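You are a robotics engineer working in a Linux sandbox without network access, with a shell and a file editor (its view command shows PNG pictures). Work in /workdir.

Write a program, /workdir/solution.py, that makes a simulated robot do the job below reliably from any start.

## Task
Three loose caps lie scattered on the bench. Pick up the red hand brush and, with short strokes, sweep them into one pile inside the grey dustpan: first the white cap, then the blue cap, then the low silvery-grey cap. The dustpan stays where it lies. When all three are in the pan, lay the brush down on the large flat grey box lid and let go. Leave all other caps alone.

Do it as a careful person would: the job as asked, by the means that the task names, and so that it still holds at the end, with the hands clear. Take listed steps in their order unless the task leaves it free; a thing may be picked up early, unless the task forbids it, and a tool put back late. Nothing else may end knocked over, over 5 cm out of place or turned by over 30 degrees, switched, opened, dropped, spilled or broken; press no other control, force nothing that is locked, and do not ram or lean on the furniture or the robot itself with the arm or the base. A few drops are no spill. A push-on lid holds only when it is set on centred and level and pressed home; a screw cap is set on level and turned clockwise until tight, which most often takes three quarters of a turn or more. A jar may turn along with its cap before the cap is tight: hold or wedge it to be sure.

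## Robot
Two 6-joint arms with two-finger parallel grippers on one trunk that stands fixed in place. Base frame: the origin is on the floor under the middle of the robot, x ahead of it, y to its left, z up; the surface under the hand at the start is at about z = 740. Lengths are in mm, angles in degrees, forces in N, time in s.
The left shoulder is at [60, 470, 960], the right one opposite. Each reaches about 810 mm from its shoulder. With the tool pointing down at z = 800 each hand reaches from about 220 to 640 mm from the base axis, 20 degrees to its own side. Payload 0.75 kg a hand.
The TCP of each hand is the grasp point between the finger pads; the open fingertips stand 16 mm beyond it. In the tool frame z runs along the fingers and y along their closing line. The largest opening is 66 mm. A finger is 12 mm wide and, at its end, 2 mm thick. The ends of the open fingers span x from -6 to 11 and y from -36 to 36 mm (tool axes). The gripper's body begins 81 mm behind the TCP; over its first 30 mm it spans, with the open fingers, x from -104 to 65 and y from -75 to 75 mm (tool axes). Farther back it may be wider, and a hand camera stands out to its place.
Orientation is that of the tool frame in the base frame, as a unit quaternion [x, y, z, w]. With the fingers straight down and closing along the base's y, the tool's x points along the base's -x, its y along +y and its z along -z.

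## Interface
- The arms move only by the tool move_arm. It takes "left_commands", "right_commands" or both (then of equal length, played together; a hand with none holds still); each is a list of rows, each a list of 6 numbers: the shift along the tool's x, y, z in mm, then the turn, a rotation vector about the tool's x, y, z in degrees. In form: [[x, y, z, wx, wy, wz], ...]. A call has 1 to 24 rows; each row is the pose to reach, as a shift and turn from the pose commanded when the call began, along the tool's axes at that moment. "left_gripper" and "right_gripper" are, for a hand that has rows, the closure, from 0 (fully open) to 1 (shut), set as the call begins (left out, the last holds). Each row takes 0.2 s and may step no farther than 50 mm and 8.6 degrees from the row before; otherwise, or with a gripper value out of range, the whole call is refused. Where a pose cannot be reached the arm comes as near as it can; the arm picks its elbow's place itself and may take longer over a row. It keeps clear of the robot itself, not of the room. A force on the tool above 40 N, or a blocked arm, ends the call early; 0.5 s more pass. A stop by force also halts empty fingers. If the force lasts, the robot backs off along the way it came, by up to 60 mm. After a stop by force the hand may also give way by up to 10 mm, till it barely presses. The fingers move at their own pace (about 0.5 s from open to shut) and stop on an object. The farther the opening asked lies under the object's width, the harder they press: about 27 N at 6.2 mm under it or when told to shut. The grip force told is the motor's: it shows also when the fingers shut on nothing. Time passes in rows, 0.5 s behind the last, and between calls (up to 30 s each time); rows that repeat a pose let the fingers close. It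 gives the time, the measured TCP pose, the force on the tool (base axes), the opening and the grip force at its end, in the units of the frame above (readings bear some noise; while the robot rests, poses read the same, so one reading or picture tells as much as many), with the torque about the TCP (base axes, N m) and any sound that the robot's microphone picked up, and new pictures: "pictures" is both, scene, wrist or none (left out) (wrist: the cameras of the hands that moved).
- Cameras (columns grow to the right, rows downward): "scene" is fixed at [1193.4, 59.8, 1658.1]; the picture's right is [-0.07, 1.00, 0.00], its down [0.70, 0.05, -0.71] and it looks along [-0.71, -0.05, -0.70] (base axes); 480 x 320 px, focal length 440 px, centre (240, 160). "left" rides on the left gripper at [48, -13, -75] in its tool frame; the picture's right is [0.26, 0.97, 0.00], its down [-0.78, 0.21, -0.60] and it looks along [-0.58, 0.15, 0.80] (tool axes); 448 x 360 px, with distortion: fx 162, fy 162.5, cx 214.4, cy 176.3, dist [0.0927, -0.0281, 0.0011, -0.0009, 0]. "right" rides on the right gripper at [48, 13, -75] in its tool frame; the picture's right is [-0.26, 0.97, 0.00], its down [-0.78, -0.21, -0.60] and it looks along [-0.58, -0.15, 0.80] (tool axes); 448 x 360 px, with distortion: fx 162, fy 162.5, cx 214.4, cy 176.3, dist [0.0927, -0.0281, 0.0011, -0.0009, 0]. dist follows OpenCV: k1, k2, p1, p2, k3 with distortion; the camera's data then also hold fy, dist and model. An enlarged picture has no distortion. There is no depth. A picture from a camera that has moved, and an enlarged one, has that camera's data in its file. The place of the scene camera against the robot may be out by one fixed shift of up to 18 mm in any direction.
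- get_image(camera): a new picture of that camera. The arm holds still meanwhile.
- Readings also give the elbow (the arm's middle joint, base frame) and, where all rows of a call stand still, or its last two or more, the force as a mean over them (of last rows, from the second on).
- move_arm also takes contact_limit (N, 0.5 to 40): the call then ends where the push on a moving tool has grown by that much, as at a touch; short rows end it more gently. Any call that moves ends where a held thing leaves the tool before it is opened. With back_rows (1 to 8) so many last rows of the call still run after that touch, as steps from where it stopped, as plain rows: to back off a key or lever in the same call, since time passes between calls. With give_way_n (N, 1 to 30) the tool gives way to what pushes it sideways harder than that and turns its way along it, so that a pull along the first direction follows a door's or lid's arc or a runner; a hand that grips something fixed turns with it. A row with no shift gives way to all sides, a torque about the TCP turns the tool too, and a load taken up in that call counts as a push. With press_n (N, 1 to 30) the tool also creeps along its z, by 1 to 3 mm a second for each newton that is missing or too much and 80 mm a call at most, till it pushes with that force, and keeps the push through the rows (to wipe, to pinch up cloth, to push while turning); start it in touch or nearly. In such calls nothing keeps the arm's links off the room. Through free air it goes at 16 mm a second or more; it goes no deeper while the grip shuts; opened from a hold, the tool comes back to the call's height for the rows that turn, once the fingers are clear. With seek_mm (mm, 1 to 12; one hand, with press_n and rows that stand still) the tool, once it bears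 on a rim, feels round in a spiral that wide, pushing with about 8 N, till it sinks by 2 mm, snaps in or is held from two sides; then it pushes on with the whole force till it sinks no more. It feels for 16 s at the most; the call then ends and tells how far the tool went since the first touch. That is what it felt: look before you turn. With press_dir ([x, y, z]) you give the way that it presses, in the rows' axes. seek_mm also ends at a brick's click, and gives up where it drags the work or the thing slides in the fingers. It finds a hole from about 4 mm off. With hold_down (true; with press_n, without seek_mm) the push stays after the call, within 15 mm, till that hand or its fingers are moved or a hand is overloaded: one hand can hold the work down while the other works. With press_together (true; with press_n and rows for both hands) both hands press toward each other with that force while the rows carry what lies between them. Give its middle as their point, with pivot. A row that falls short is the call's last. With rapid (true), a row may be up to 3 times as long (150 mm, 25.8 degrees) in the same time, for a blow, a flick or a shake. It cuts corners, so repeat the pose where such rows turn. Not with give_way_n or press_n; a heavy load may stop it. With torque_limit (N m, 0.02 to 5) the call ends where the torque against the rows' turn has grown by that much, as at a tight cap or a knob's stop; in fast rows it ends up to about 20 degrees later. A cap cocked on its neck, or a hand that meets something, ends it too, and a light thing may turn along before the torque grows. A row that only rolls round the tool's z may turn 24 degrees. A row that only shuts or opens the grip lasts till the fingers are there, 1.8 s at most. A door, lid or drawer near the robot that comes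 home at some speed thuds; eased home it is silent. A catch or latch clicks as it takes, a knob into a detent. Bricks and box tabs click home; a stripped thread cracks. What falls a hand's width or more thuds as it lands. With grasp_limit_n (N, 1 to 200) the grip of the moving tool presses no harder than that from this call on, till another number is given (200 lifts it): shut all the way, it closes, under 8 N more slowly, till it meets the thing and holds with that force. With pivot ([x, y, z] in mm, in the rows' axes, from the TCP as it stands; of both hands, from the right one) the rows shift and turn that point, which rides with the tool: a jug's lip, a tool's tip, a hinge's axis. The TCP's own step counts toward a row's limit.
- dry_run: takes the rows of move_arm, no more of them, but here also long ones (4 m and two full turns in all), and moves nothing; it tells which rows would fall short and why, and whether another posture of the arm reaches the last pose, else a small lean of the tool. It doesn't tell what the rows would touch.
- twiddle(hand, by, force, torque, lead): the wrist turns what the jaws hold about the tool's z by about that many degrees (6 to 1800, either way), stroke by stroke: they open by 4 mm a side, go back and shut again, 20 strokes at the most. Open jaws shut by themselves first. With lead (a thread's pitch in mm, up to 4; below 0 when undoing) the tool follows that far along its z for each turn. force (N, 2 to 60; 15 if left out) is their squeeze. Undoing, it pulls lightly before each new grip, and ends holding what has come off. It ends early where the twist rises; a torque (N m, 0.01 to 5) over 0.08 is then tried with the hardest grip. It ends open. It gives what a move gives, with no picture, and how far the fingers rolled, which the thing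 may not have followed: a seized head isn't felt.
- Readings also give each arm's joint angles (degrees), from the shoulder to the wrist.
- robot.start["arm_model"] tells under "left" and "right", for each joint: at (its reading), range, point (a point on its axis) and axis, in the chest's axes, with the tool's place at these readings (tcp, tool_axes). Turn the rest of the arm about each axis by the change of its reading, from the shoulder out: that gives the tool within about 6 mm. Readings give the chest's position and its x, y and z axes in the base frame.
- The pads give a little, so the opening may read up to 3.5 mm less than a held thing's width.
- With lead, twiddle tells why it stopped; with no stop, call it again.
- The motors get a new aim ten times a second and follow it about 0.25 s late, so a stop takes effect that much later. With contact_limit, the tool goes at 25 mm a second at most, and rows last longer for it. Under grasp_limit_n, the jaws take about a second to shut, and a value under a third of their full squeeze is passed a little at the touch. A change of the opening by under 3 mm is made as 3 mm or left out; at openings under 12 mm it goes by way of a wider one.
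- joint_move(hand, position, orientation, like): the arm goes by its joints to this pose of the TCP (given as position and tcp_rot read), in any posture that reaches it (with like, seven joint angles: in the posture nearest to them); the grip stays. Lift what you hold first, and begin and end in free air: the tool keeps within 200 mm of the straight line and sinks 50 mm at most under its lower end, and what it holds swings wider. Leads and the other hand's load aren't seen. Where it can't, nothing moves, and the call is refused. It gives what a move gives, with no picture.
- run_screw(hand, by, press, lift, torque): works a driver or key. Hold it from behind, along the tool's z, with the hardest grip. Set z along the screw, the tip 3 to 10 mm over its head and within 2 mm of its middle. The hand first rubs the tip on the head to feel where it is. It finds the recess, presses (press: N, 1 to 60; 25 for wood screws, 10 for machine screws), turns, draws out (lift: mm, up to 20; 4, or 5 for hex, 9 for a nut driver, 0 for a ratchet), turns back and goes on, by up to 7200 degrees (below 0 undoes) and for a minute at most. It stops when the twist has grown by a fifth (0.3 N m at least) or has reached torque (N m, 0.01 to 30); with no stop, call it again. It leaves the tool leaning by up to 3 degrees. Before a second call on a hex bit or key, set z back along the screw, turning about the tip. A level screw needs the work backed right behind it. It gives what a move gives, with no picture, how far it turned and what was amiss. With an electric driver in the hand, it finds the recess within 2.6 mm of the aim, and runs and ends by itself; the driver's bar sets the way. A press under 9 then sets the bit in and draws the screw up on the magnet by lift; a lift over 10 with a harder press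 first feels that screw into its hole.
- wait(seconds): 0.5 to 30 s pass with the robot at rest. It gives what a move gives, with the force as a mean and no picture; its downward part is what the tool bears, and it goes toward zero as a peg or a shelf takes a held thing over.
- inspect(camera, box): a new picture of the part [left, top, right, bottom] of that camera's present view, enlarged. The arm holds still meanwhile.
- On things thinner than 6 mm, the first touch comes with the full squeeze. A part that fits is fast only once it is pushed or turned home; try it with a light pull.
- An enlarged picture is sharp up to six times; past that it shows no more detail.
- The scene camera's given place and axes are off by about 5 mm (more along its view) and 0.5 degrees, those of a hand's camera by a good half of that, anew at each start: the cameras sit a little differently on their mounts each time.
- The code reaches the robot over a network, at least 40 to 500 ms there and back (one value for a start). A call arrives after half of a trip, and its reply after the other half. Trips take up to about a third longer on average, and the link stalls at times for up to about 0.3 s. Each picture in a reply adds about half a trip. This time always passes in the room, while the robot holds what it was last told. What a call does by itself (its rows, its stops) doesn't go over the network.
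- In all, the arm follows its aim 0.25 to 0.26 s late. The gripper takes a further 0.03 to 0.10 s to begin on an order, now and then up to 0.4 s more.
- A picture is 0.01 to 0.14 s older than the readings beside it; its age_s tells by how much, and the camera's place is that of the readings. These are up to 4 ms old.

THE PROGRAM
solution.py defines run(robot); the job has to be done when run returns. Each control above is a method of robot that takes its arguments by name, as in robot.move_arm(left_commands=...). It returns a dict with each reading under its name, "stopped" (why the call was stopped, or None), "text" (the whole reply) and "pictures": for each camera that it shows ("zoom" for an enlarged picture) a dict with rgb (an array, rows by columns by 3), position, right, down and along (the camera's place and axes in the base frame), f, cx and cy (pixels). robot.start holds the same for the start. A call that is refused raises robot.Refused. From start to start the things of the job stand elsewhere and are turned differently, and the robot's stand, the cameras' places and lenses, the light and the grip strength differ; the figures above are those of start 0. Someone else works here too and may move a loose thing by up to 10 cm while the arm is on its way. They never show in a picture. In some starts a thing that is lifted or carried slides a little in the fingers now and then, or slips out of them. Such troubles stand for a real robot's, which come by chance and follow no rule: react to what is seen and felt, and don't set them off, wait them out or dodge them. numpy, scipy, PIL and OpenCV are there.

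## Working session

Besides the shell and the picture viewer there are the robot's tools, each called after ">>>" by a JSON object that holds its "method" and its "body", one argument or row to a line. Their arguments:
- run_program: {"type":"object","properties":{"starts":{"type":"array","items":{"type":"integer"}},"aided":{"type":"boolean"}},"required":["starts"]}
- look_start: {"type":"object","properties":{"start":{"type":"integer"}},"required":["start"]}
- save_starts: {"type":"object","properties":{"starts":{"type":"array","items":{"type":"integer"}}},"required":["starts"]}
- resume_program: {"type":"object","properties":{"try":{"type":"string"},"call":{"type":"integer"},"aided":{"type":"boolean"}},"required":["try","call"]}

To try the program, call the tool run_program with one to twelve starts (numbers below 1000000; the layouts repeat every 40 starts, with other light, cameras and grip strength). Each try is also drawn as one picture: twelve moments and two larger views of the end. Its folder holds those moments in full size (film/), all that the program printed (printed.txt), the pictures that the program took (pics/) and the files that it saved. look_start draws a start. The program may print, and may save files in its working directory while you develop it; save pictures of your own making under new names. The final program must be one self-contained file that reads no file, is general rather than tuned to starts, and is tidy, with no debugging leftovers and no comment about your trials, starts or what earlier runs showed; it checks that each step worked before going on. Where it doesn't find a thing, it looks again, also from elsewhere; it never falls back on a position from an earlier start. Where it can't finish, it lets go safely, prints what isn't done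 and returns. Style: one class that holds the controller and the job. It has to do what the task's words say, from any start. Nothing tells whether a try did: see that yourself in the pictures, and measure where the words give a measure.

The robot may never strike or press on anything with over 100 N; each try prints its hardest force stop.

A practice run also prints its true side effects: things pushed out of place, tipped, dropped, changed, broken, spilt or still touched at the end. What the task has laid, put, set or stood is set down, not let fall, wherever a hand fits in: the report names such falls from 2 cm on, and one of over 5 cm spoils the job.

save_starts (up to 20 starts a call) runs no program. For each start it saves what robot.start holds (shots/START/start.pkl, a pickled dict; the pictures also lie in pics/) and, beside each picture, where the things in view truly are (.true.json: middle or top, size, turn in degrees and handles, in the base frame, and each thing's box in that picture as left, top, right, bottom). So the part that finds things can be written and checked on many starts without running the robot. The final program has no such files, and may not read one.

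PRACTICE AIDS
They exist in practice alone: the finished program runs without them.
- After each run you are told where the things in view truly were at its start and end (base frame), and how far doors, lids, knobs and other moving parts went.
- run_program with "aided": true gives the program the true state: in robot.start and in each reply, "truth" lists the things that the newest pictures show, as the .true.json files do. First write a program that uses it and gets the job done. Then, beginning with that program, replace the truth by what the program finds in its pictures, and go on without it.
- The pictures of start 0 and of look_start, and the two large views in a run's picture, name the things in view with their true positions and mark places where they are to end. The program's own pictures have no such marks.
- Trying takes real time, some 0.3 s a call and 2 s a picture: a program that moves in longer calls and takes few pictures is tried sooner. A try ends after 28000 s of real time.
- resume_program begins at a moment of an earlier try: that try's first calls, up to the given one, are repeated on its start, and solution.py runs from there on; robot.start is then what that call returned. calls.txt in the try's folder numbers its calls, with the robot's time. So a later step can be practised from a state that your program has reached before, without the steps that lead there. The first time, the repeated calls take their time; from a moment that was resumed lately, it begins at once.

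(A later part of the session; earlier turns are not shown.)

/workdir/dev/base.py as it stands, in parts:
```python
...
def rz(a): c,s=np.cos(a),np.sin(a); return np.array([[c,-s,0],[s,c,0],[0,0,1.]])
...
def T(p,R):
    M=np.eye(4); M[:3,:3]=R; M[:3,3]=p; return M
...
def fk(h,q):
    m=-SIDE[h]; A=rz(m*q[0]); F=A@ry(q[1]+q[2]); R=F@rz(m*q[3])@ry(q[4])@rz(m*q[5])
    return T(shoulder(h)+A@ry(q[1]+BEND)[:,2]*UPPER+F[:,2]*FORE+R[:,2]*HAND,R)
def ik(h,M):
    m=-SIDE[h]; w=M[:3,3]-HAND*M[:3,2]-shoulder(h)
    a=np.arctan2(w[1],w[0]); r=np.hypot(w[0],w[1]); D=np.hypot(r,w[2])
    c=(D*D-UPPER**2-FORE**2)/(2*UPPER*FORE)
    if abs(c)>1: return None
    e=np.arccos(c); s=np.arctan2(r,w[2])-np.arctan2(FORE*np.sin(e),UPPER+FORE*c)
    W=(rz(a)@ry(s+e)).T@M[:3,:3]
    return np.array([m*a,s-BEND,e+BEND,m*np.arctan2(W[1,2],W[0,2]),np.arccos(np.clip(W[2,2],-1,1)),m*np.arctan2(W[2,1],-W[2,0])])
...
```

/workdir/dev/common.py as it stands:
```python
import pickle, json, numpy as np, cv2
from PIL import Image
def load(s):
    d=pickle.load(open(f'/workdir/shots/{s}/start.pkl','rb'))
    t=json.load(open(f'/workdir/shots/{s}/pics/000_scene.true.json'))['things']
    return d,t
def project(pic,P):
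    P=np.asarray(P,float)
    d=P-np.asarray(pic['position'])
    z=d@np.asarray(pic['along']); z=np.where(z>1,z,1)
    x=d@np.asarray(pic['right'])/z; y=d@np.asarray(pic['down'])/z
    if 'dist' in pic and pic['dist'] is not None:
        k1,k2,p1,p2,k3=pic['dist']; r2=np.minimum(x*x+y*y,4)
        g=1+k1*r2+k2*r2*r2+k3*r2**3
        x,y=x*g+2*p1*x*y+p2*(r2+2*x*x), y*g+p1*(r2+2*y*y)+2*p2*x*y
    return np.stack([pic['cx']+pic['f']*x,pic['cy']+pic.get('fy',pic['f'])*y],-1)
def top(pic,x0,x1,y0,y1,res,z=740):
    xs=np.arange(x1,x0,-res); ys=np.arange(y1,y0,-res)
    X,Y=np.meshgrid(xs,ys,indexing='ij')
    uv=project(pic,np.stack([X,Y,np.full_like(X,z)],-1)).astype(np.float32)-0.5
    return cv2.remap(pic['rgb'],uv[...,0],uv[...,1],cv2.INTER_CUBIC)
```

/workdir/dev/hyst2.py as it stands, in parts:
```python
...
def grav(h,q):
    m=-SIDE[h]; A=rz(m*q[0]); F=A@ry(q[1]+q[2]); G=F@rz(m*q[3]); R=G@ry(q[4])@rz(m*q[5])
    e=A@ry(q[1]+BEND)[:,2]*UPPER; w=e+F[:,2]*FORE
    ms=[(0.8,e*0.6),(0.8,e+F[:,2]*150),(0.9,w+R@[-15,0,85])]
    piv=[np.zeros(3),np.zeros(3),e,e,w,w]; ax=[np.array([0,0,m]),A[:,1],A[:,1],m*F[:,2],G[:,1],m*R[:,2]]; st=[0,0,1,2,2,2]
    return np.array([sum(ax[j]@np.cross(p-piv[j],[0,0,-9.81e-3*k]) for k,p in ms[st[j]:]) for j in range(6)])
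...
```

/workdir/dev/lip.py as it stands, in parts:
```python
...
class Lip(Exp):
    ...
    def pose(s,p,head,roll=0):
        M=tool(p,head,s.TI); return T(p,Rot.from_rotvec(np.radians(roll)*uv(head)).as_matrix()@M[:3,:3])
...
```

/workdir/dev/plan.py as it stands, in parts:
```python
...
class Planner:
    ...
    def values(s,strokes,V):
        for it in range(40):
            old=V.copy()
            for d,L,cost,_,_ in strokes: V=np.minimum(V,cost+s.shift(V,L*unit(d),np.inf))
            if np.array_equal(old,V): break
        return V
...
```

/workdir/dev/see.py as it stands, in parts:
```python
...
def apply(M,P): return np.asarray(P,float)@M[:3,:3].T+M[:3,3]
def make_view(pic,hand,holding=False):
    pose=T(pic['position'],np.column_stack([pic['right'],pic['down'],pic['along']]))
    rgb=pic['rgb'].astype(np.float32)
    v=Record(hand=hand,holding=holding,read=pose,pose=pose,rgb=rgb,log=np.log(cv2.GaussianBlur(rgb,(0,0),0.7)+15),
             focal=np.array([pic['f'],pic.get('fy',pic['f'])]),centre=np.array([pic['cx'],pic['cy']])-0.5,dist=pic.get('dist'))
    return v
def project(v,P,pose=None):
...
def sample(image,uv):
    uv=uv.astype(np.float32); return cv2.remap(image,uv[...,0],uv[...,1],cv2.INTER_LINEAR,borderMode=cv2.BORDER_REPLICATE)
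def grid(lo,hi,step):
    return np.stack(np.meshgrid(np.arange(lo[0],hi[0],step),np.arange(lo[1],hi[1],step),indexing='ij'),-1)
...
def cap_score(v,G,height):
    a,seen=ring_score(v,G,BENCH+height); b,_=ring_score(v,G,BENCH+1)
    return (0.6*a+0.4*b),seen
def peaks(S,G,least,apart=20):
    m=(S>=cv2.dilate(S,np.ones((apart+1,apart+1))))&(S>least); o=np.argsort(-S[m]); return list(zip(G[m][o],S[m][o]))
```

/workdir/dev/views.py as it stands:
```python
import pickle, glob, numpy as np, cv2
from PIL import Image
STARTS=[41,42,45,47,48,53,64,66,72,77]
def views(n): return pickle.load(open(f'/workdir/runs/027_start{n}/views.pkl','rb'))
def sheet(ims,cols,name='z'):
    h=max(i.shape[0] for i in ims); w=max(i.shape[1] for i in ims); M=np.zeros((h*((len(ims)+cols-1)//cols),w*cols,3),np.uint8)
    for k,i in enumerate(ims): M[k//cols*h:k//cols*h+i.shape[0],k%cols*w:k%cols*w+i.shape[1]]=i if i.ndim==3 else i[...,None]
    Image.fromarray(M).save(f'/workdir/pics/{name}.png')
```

```bash
cd /workdir/dev; cat >> see.py <<'E'
def pan_edges(eye):
    """Edges of the pan as points, tangents and ways to their darker side, as seen from eye (pan frame)."""
    down=(0,0,-1); E=[((0,-116,.5),(0,116,.5),(1,0,0),24),((46,-110,5),(46,110,5),(-1,0,0),22)]
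    if eye[0]<190: E+=[((216,-105,3),(216,105,3),(1,0,0),10)]
    for s in (1,-1):
        E+=[((4,121*s,2),(30,121*s,4),(0,-s,0),6)]
        if eye[1]*s<70: E+=[((70,120*s,3),(200,120*s,3),(0,s,0),7)]
        if eye[1]*s>170: E+=[((70,122*s,0),(210,122*s,0),(0,-s,0),7)]
    if eye[0]>260: E+=[((219,-112,0),(219,112,0),(-1,0,0),10)]
    P=np.concatenate([np.linspace(a,b,n) for a,b,d,n in E]); 
    t=np.concatenate([[np.subtract(b,a)/np.linalg.norm(np.subtract(b,a))]*n for a,b,d,n in E]); d=np.concatenate([[d]*n for a,b,d,n in E])
    return P,t,d
def normals(v,P,t,d,pose=None):
    uv,ok=project(v,P,pose); a=project(v,P+t,pose)[0]-uv; n=a[:,::-1]*[1,-1]/np.maximum(np.linalg.norm(a,axis=1,keepdims=True),1e-6)
    return uv,n*np.sign(((project(v,P+d,pose)[0]-uv)*n).sum(1))[:,None],ok
def snap(v,P,t,d,span,pose=None):
    uv,n,ok=normals(v,P,t,d,pose); s=np.arange(-span,span+.1,0.25)
    prof=sample(v.log,uv[:,None]+s[:,None]*n[:,None]).mean(-1); drop=prof[:,:-8]-prof[:,8:]; s=s[4:-4]
    k=np.argmax(drop*np.exp(-0.5*(s/span)**2),1); g=drop[np.arange(len(k)),k]
    return uv+s[k,None]*n,n,ok&(g>0.07)&(k>0)&(k<len(s)-1),ok
E
cat > truecam.py <<'E'
from see import *; from views import *
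from scipy.optimize import least_squares
np.set_printoptions(precision=1,suppress=True,linewidth=200)
def world(tr):
    r=sorted([t for t in tr if t['name']=='ribbed cap'],key=lambda c:-c['centre'][0])+[t for t in tr if t['name']=='short-shot cap']
    p=[t for t in tr if t['name']=='dustpan'][0]; c=np.array(p['centre']); a=np.radians(p['yaw'])
    return [np.array([*c_['centre'][:2],c_['foot_top_z'][1]]) for c_ in r],T([*(c[:2]+171.5*np.array([np.cos(a),np.sin(a)])),740],rz(a+np.pi))
def nudge(M,e): return T(M[:3,3]+e[:3],Rot.from_rotvec(np.radians(e[3:])).as_matrix()@M[:3,:3])
def fit(v,caps,pan):
    P,t,d=pan_edges(apply(np.linalg.inv(pan),v.pose[:3,3])); P=apply(pan,P); t=t@pan[:3,:3].T; d=d@pan[:3,:3].T
    g=cv2.GaussianBlur(v.log.mean(-1),(0,0),1.5); uv,n,ok=normals(v,P,t,d); best=(0,np.zeros(6))
    if ok.sum()>25:
        for w in grid((-7,-7),(7.1,7.1),0.7).reshape(-1,2):
            for z in(-4,-2,0,2,4):
                e=np.array([0,0,0,*w,z]); u,o=project(v,P,nudge(v.read,e)); s=(np.clip(sample(g,(u-2*n)[None])-sample(g,(u+2*n)[None]),-.2,.3)[0]*o).sum()
                if s>best[0]: best=(s,e)
    e=best[1]; C=[]
    for span in(6,4,3,2.5):
        v.pose=nudge(v.read,e); U,N,good,ok=snap(v,P,t,d,span)
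        if best[0]==0: good[:]=False
        if span in(4,2.5):
            C=[]
            for c in caps:
                G=grid(c[:2]-100,c[:2]+101,2.); s,seen=cap_score(v,G,c[2]-740); pk=peaks(s*(np.linalg.norm(G-c[:2],axis=-1)<(55 if span==4 else 25))*(seen>0.9),G,0.5)
                if pk and np.linalg.norm(v.pose[:3,3]-c)<600: C.append((c,project(v,[*pk[0][0],c[2]])[0]))
        def f(e):
            M=nudge(v.read,e); return np.r_[e/[15,15,15,5,5,5],((project(v,P[good],M)[0]-U[good])*N[good]).sum(1)/1.0,np.ravel([(project(v,c,M)[0]-u)/0.5 for c,u in C])]
        r=least_squares(f,e,loss='cauchy'); e=r.x
    v.pose=nudge(v.read,e); cov=np.linalg.inv(r.jac.T@r.jac); inl=abs(r.fun[6:6+good.sum()])<1
    return dict(e=e,cov=cov,P=P[good][inl],U=U[good][inl],N=N[good][inl],C=C,n=int(ok.sum()),res=r.fun[6:])
if __name__=='__main__':
    out={}
    for n in STARTS:
        D=views(n); caps,pan=world(D['start']['truth'])
        for k,o in enumerate(D['out']):
            if o['h']!='left': continue
            v=make_view(o['r']['pictures']['left'],'left'); m=fit(v,caps,pan); m['q']=np.radians(np.delete(o['r']['left_joint angles'],2)); m['read']=v.read
            m['tcp']=T(o['r']['left_position'],Rot.from_quat(o['r']['left_tcp_rot']).as_matrix()); out[n,k]=m
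            if n in(41,48): print(n,k,m['e'],np.sqrt(np.diag(m['cov'])),len(m['P']),m['n'],len(m['C']),np.degrees(m['q']).round())
    pickle.dump(out,open('/tmp/truecam.pkl','wb'))
E
time python3 truecam.py
```

```text
41 0 [-4.4  3.8  9.3  1.8  1.8 -2.6] [7.6 7.  8.3 0.8 1.1 0.4] 67 81 0 [ 28. -10.  91.  -7.  86.  28.]
41 5 [-3.3  0.  10.5  1.9  2.3 -2.5] [8.8 9.  4.  1.1 1.1 0.4] 43 51 0 [19. 15. 69. -6. 77. 19.]
41 6 [ 6.3 -1.   3.1  3.3  2.2 -2.1] [4.7 3.4 1.6 0.4 0.7 0.2] 59 76 1 [ 46.  29.  54. -15.  83.  46.]
41 7 [-0.3  1.1 -0.2  0.9  0.2  0.1] [13.9 14.1 15.   2.   2.   4.9] 0 20 1 [ 45.  14.  67.   4. 103.  46.]
41 8 [ 2.4 -8.5  6.8  1.8  2.6 -2. ] [8.1 8.1 7.2 1.3 1.  0.4] 57 70 0 [ 27.  18.  64. -20. 100.  94.]
41 9 [-0.8  8.1  3.1  2.7  0.8 -2.9] [3.9 7.2 5.7 1.3 1.  0.4] 52 71 0 [ 29.  -4. 115.  -4.  53.  14.]
41 10 [-3.9 20.2  4.6  0.8  0.4 -3.7] [15.4 12.7 14.2  3.   1.8  1.5] 0 0 2 [ 21.  22.  83.  32.  61. -72.]
41 11 [ 6.8  9.1 12.1  1.9  2.1 -2.3] [4.4 2.8 3.6 0.4 0.9 0.3] 58 75 1 [ 41.   7. 101. -22.  56.  58.]
41 12 [-2.2  5.5  1.1  0.6  0.7 -3.4] [14.9  8.3 13.5  1.5  1.7  1.4] 0 25 2 [  10.   30.   65.   17.   90. -106.]
41 13 [-4.4  4.3 -0.1  1.6  0.6 -3.7] [13.9 10.5 13.   2.   1.5  1.3] 0 12 2 [ 12.   0. 108.  33.  52. -65.]
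41 14 [-2.8  1.  -1.1  1.4  1.7 -2.4] [15.2 14.8 14.7  1.8  5.1  4.3] 0 9 1 [ 20.  13.  85.  13.  78. -73.]
41 15 [ 7.8 -4.8 10.4  2.   2.4 -2.1] [6.3 4.5 9.4 0.9 1.  0.5] 55 71 0 [ 50.  21.  84. -20.  85. 116.]
41 16 [-6.7  6.3  3.1  2.3  0.8 -2.3] [15.3 15.1 11.4  2.7  2.   1.6] 0 17 2 [38. 23. 73.  1. 67. -3.]
41 17 [ 3.8 -9.7  2.3  2.   2.  -3. ] [5.1 4.3 6.5 1.1 0.7 0.5] 52 57 0 [ 31.  24.  77. -11.  93. 141.]
41 18 [ 6.7 -8.2  7.6  3.2  2.2 -1. ] [4.4 4.2 4.4 0.5 0.6 0.5] 62 79 0 [ 62.  29.  82. -39.  90. 120.]
41 19 [-7.7  2.1  2.9  2.   1.2 -3.4] [5.  5.4 3.  0.8 0.9 0.3] 31 40 0 [ 17.  15.  98.   4.  42. -11.]
41 20 [-6.5  6.8  1.4  2.6  0.5 -2.8] [15.7 13.5 12.5  2.5  1.7  2. ] 0 10 2 [ 30.  12.  97.  17.  41. -32.]
48 0 [-16.3   4.9   3.2  -2.2  -2.8   0.5] [8.5 6.  4.9 0.7 1.1 0.2] 66 66 1 [ 28. -10.  92.  -7.  86.  27.]
48 5 [0. 0. 0. 0. 0. 0.] [15. 15. 15.  5.  5.  5.] 0 12 0 [19. 15. 68. -6. 78. 19.]
48 6 [  3.9 -13.9   2.3  -0.7  -0.8   0.7] [5.5 4.3 3.1 0.7 0.8 0.3] 43 49 1 [ 46.  30.  54. -15.  83.  46.]
48 7 [-9.4 -9.3 -3.  -1.2 -2.5  0.5] [5.  6.8 3.2 0.9 0.7 0.2] 69 69 3 [ 46.  13.  68.   4. 102.  46.]
48 8 [0. 0. 0. 0. 0. 0.] [15. 15. 15.  5.  5.  5.] 0 13 0 [ 27.  18.  64. -20. 100.  94.]
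48 9 [-2.1 -6.1  1.8 -1.1 -1.6  0.4] [8.9 6.7 4.5 1.2 1.9 1.2] 21 28 0 [32. 41. 49. -2. 80. 14.]
48 10 [-4.4 -3.5  4.2 -0.8 -1.5  0.5] [7.6 5.1 3.1 0.7 1.  0.3] 56 56 0 [ 18.  -8. 110.   2.  58.  -5.]
48 11 [ 2.3 -6.1  1.5 -0.7 -2.  -0.4] [5.8 3.1 2.9 0.7 0.8 0.5] 30 30 0 [ 40.  31.  69. -24.  98. 126.]
48 12 [0. 0. 0. 0. 0. 0.] [15. 15. 15.  5.  5.  5.] 0 16 0 [ 33.   3.  96. -16.  79.  82.]
48 13 [-5.1  0.9 -0.1  0.4 -0.7  1.6] [4.7 2.1 5.2 0.7 0.7 0.4] 43 43 2 [   0.   35.   68.   43.   80. -100.]
48 14 [-6.9  1.7  2.5  0.7 -0.3  1.7] [6.3 2.7 3.9 0.6 0.8 0.5] 43 43 1 [  1.  -2. 120.  52.  50. -90.]
48 15 [-2.4 -7.8  0.3 -1.2 -2.1 -1.1] [3.4 1.7 3.1 0.6 0.4 0.4] 57 58 0 [ 50.  47.  48. -35.  90.  99.]
48 16 [-3.   1.8  5.3 -0.1 -0.7  0.8] [6.7 3.9 3.4 0.6 1.1 0.5] 29 29 1 [ 14.  -2. 117.  34.  32. -51.]
48 17 [ -6.2 -10.3  -0.1  -1.3  -0.5  -1.1] [4.4 3.5 3.7 0.4 0.6 0.4] 55 55 1 [ 64.  12.  96. -42.  58.  80.]
48 18 [-2.7  1.3 -0.8  0.4 -0.1  1.3] [3.7 1.9 3.3 0.6 0.5 0.4] 29 29 2 [  8.  15. 102.  51.  58. -96.]
48 19 [ 2.1  0.8 -4.9 -0.8 -0.3  1. ] [6.3 3.7 4.  0.7 0.8 0.4] 66 69 2 [  7.  36.  46.  20.  97. -88.]
48 20 [ -4.2 -11.5   1.7  -1.5  -0.9  -0.4] [4.  4.6 4.5 0.5 0.8 0.5] 68 68 0 [ 63.  13.  97. -29.  72.  96.]
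real	0m57.006s
user	0m53.761s
sys	0m0.227s
```

```bash
cd /workdir/dev; cat > errmodel.py <<'E'
from truecam import *
from hyst2 import grav
from scipy.optimize import minimize
np.set_printoptions(precision=2,suppress=True,linewidth=200)
D=pickle.load(open('/tmp/truecam.pkl','rb'))
L={}
for (n,k),m in D.items():
    if len(m['P'])<25 and len(m['C'])<2: continue
    if len(m['P'])>0 and len(m['P'])<0.7*m['n']: continue
    q=ik('left',m['tcp']); mount=np.linalg.inv(m['tcp'])@m['read']; J=np.zeros((6,6))
    for j in range(6):
        M=fk('left',q+np.radians(np.eye(6)[j])*0.01)@mount; J[:,j]=np.r_[M[:3,3]-m['read'][:3,3],np.degrees(Rot.from_matrix(M[:3,:3]@m['read'][:3,:3].T).as_rotvec())]*100
    R=m['read'][:3,:3]; K=np.zeros((6,6)); K[:3,:3]=R; K[3:,3:]=R
    I=np.linalg.inv(m['cov']); Lam=I-np.diag(1/np.array([15,15,15,5,5,5.])**2); w,V=np.linalg.eigh(Lam); keep=w>2e-3
    H=(V[:,keep]*np.sqrt(w[keep])).T; z=H@np.linalg.pinv(V[:,keep]@np.diag(w[keep])@V[:,keep].T)@(I@m['e'])
    L.setdefault(n,[]).append((H,z,J,K,grav('left',q)))
print({n:len(v) for n,v in L.items()})
def nll(x,show=False):
    sd,sm,c,b,sl,s0=np.exp(x[:6]),np.exp(x[6:8]),x[8:14],x[14:20],np.exp(x[20:26]),np.exp(x[26]); tot=0
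    for n,looks in L.items():
        A=np.vstack([np.hstack([H@J*sd,H@K*np.repeat(sm,3)]) for H,z,J,K,G in looks]); r=np.concatenate([z-H@J@(c*G+b*np.tanh(G/0.05)) for H,z,J,K,G in looks])
        S=A@A.T+s0**2*np.eye(len(r)); i=0
        for H,z,J,K,G in looks: B=H@J*sl; S[i:i+len(z),i:i+len(z)]+=B@B.T; i+=len(z)
        a=np.linalg.solve(S,r); tot+=0.5*r@a+0.5*np.linalg.slogdet(S)[1]
        if show: print(n,(A.T@a)*np.r_[sd,np.repeat(sm,3)])
    return tot+0.5*((c/1)**2).sum()+0.5*((b/1)**2).sum()+0.02*((x[:8]**2).sum()+((x[20:26]+1)**2).sum())
x=np.r_[np.zeros(6),np.log([3,0.3]),np.zeros(12),np.log(np.ones(6)*0.4),0]
r=minimize(nll,x,method='L-BFGS-B',options=dict(maxiter=60)); x=r.x; print(r.fun); nll(x,True)
print('offset sd',np.exp(x[:6]),'mount',np.exp(x[6:8]),'\ncompl',x[8:14],'backlash',x[14:20],'\nper look',np.exp(x[20:26]),np.exp(x[26]))
G=np.array([l[4] for v in L.values() for l in v]); print(G.mean(0),G.std(0))
E
time OMP_NUM_THREADS=1 python3 errmodel.py
```

```text
{41: 15, 42: 17, 45: 12, 47: 15, 48: 13, 53: 13, 64: 15, 66: 12, 72: 14, 77: 15}
1322.8156396535687
41 [-0.01  0.07 -0.32 -1.04  1.71 -2.97 -2.75 -0.35 -4.72  0.23 -0.2  -0.1 ]
42 [-1.41 -0.22 -0.16  3.66  0.21  1.05  1.2  -0.76 -2.43  0.21 -0.08 -0.08]
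45 [-1.83 -0.16 -0.01  5.2  -0.2   3.11  1.1  -1.4  -4.75 -0.17 -0.06 -0.09]
47 [-0.46 -0.04 -0.08  1.92 -1.78 -0.8  -1.75 -1.15 -1.91 -0.02 -0.02  0.  ]
48 [ 0.38  0.01  0.29 -0.24 -1.95  0.94 -3.36  1.55 -4.3  -0.03 -0.12 -0.08]
53 [-0.01 -0.02  0.07 -0.12 -0.36 -3.69 -0.01  0.54 -0.24 -0.03 -0.09 -0.02]
64 [ 0.48 -0.01  0.1  -0.91 -0.92  0.06 -3.09  0.23 -1.21 -0.05  0.15  0.13]
66 [-1.14  0.17  0.27  0.93  1.87 -1.71 -1.45  5.3   1.43  0.1  -0.    0.02]
72 [-0.29 -0.12 -0.12  1.6   0.37  0.3   1.2   1.5   1.43  0.01  0.03  0.02]
77 [ 0.65  0.29 -0.03 -2.08  0.75 -0.47 -3.23  0.62  4.75  0.12  0.02  0.04]
offset sd [0.89 0.21 0.26 2.29 1.24 1.96] mount [2.75 0.18] 
compl [ 0.    0.03 -0.04  0.07  0.74  0.  ] backlash [ 0.   -0.48  0.4   0.07 -0.06  0.05] 
per look [0.14 0.01 0.01 0.23 0.14 0.04] 1.8070368327117554
[ 0.    6.94  3.87  0.05  0.11 -0.  ] [0.   1.36 0.21 0.31 0.22 0.  ]
real	0m7.982s
user	0m7.913s
sys	0m0.054s
```

```bash
cd /workdir/dev; python3 - <<'E'
from views import *; from see import *
ims=[]
for n,k in((72,1),(72,3),(72,4),(47,1),(41,1),(66,3)):
    D=views(n); o=D['out'][k]; im=o['r']['pictures'][o['h']]['rgb']; f=im.astype(int); m=(f[...,0]>1.8*f[...,1])&(f[...,0]>90); m[170:]=0
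    x0=int(np.clip(np.nonzero(m)[1].mean()-110,0,228)); ims.append(cv2.resize(im[:150,x0:x0+220],None,fx=2.5,fy=2.5,interpolation=cv2.INTER_CUBIC))
print([t for t in views(72)['start']['truth'] if t['name']=='hand brush'])
sheet(ims,3); print('ok')
E
```

```text
<stdin>:5: RuntimeWarning: Mean of empty slice.
numpy/_core/_methods.py:144: RuntimeWarning: invalid value encountered in scalar divide
  ret = ret.dtype.type(ret / rcount)
Traceback (most recent call last):
  File "<stdin>", line 5, in <module>
ValueError: cannot convert float NaN to integer
```

View /workdir/pics/z.png

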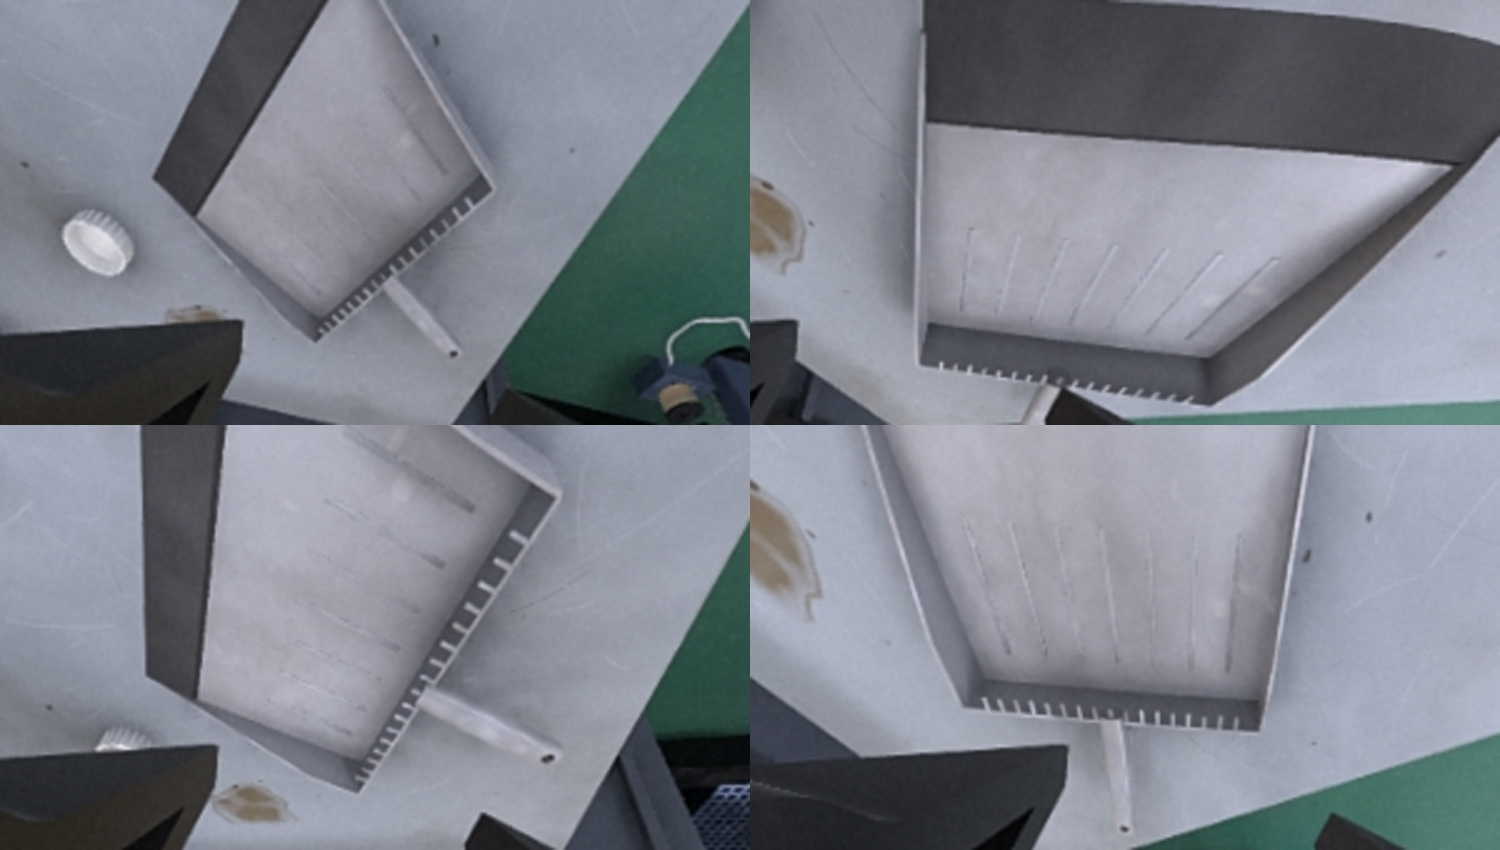

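```bash
cd /workdir/dev; python3 - <<'E'
from views import *; from see import *
ims=[]
for n,k in((72,1),(72,3),(47,1),(41,1),(64,1),(53,1)):
    D=views(n); o=D['out'][k]; im=o['r']['pictures'][o['h']]['rgb']; f=im.astype(int); m=(f[...,0]>1.8*f[...,1])&(f[...,0]>90); m[170:]=0
    if m.sum()<10: continue
    x0=int(np.clip(np.nonzero(m)[1].mean()-110,0,228)); ims.append(cv2.resize(im[:150,x0:x0+220],None,fx=2.3,fy=2.3,interpolation=cv2.INTER_CUBIC))
print([t for t in views(72)['start']['truth'] if t['name']=='hand brush'])
sheet(ims,3); print('ok')
E
```

```text
[{'name': 'hand brush', 'centre': [350.0, -178.0, 770.0], 'size': [284.0, 36.0, 78.0], 'yaw': -116.0, 'tilt': 177, 'foot_top_z': [723.0, 818.0], 'handles': [[388.0, -101.0, 751.0]]}]
ok
```

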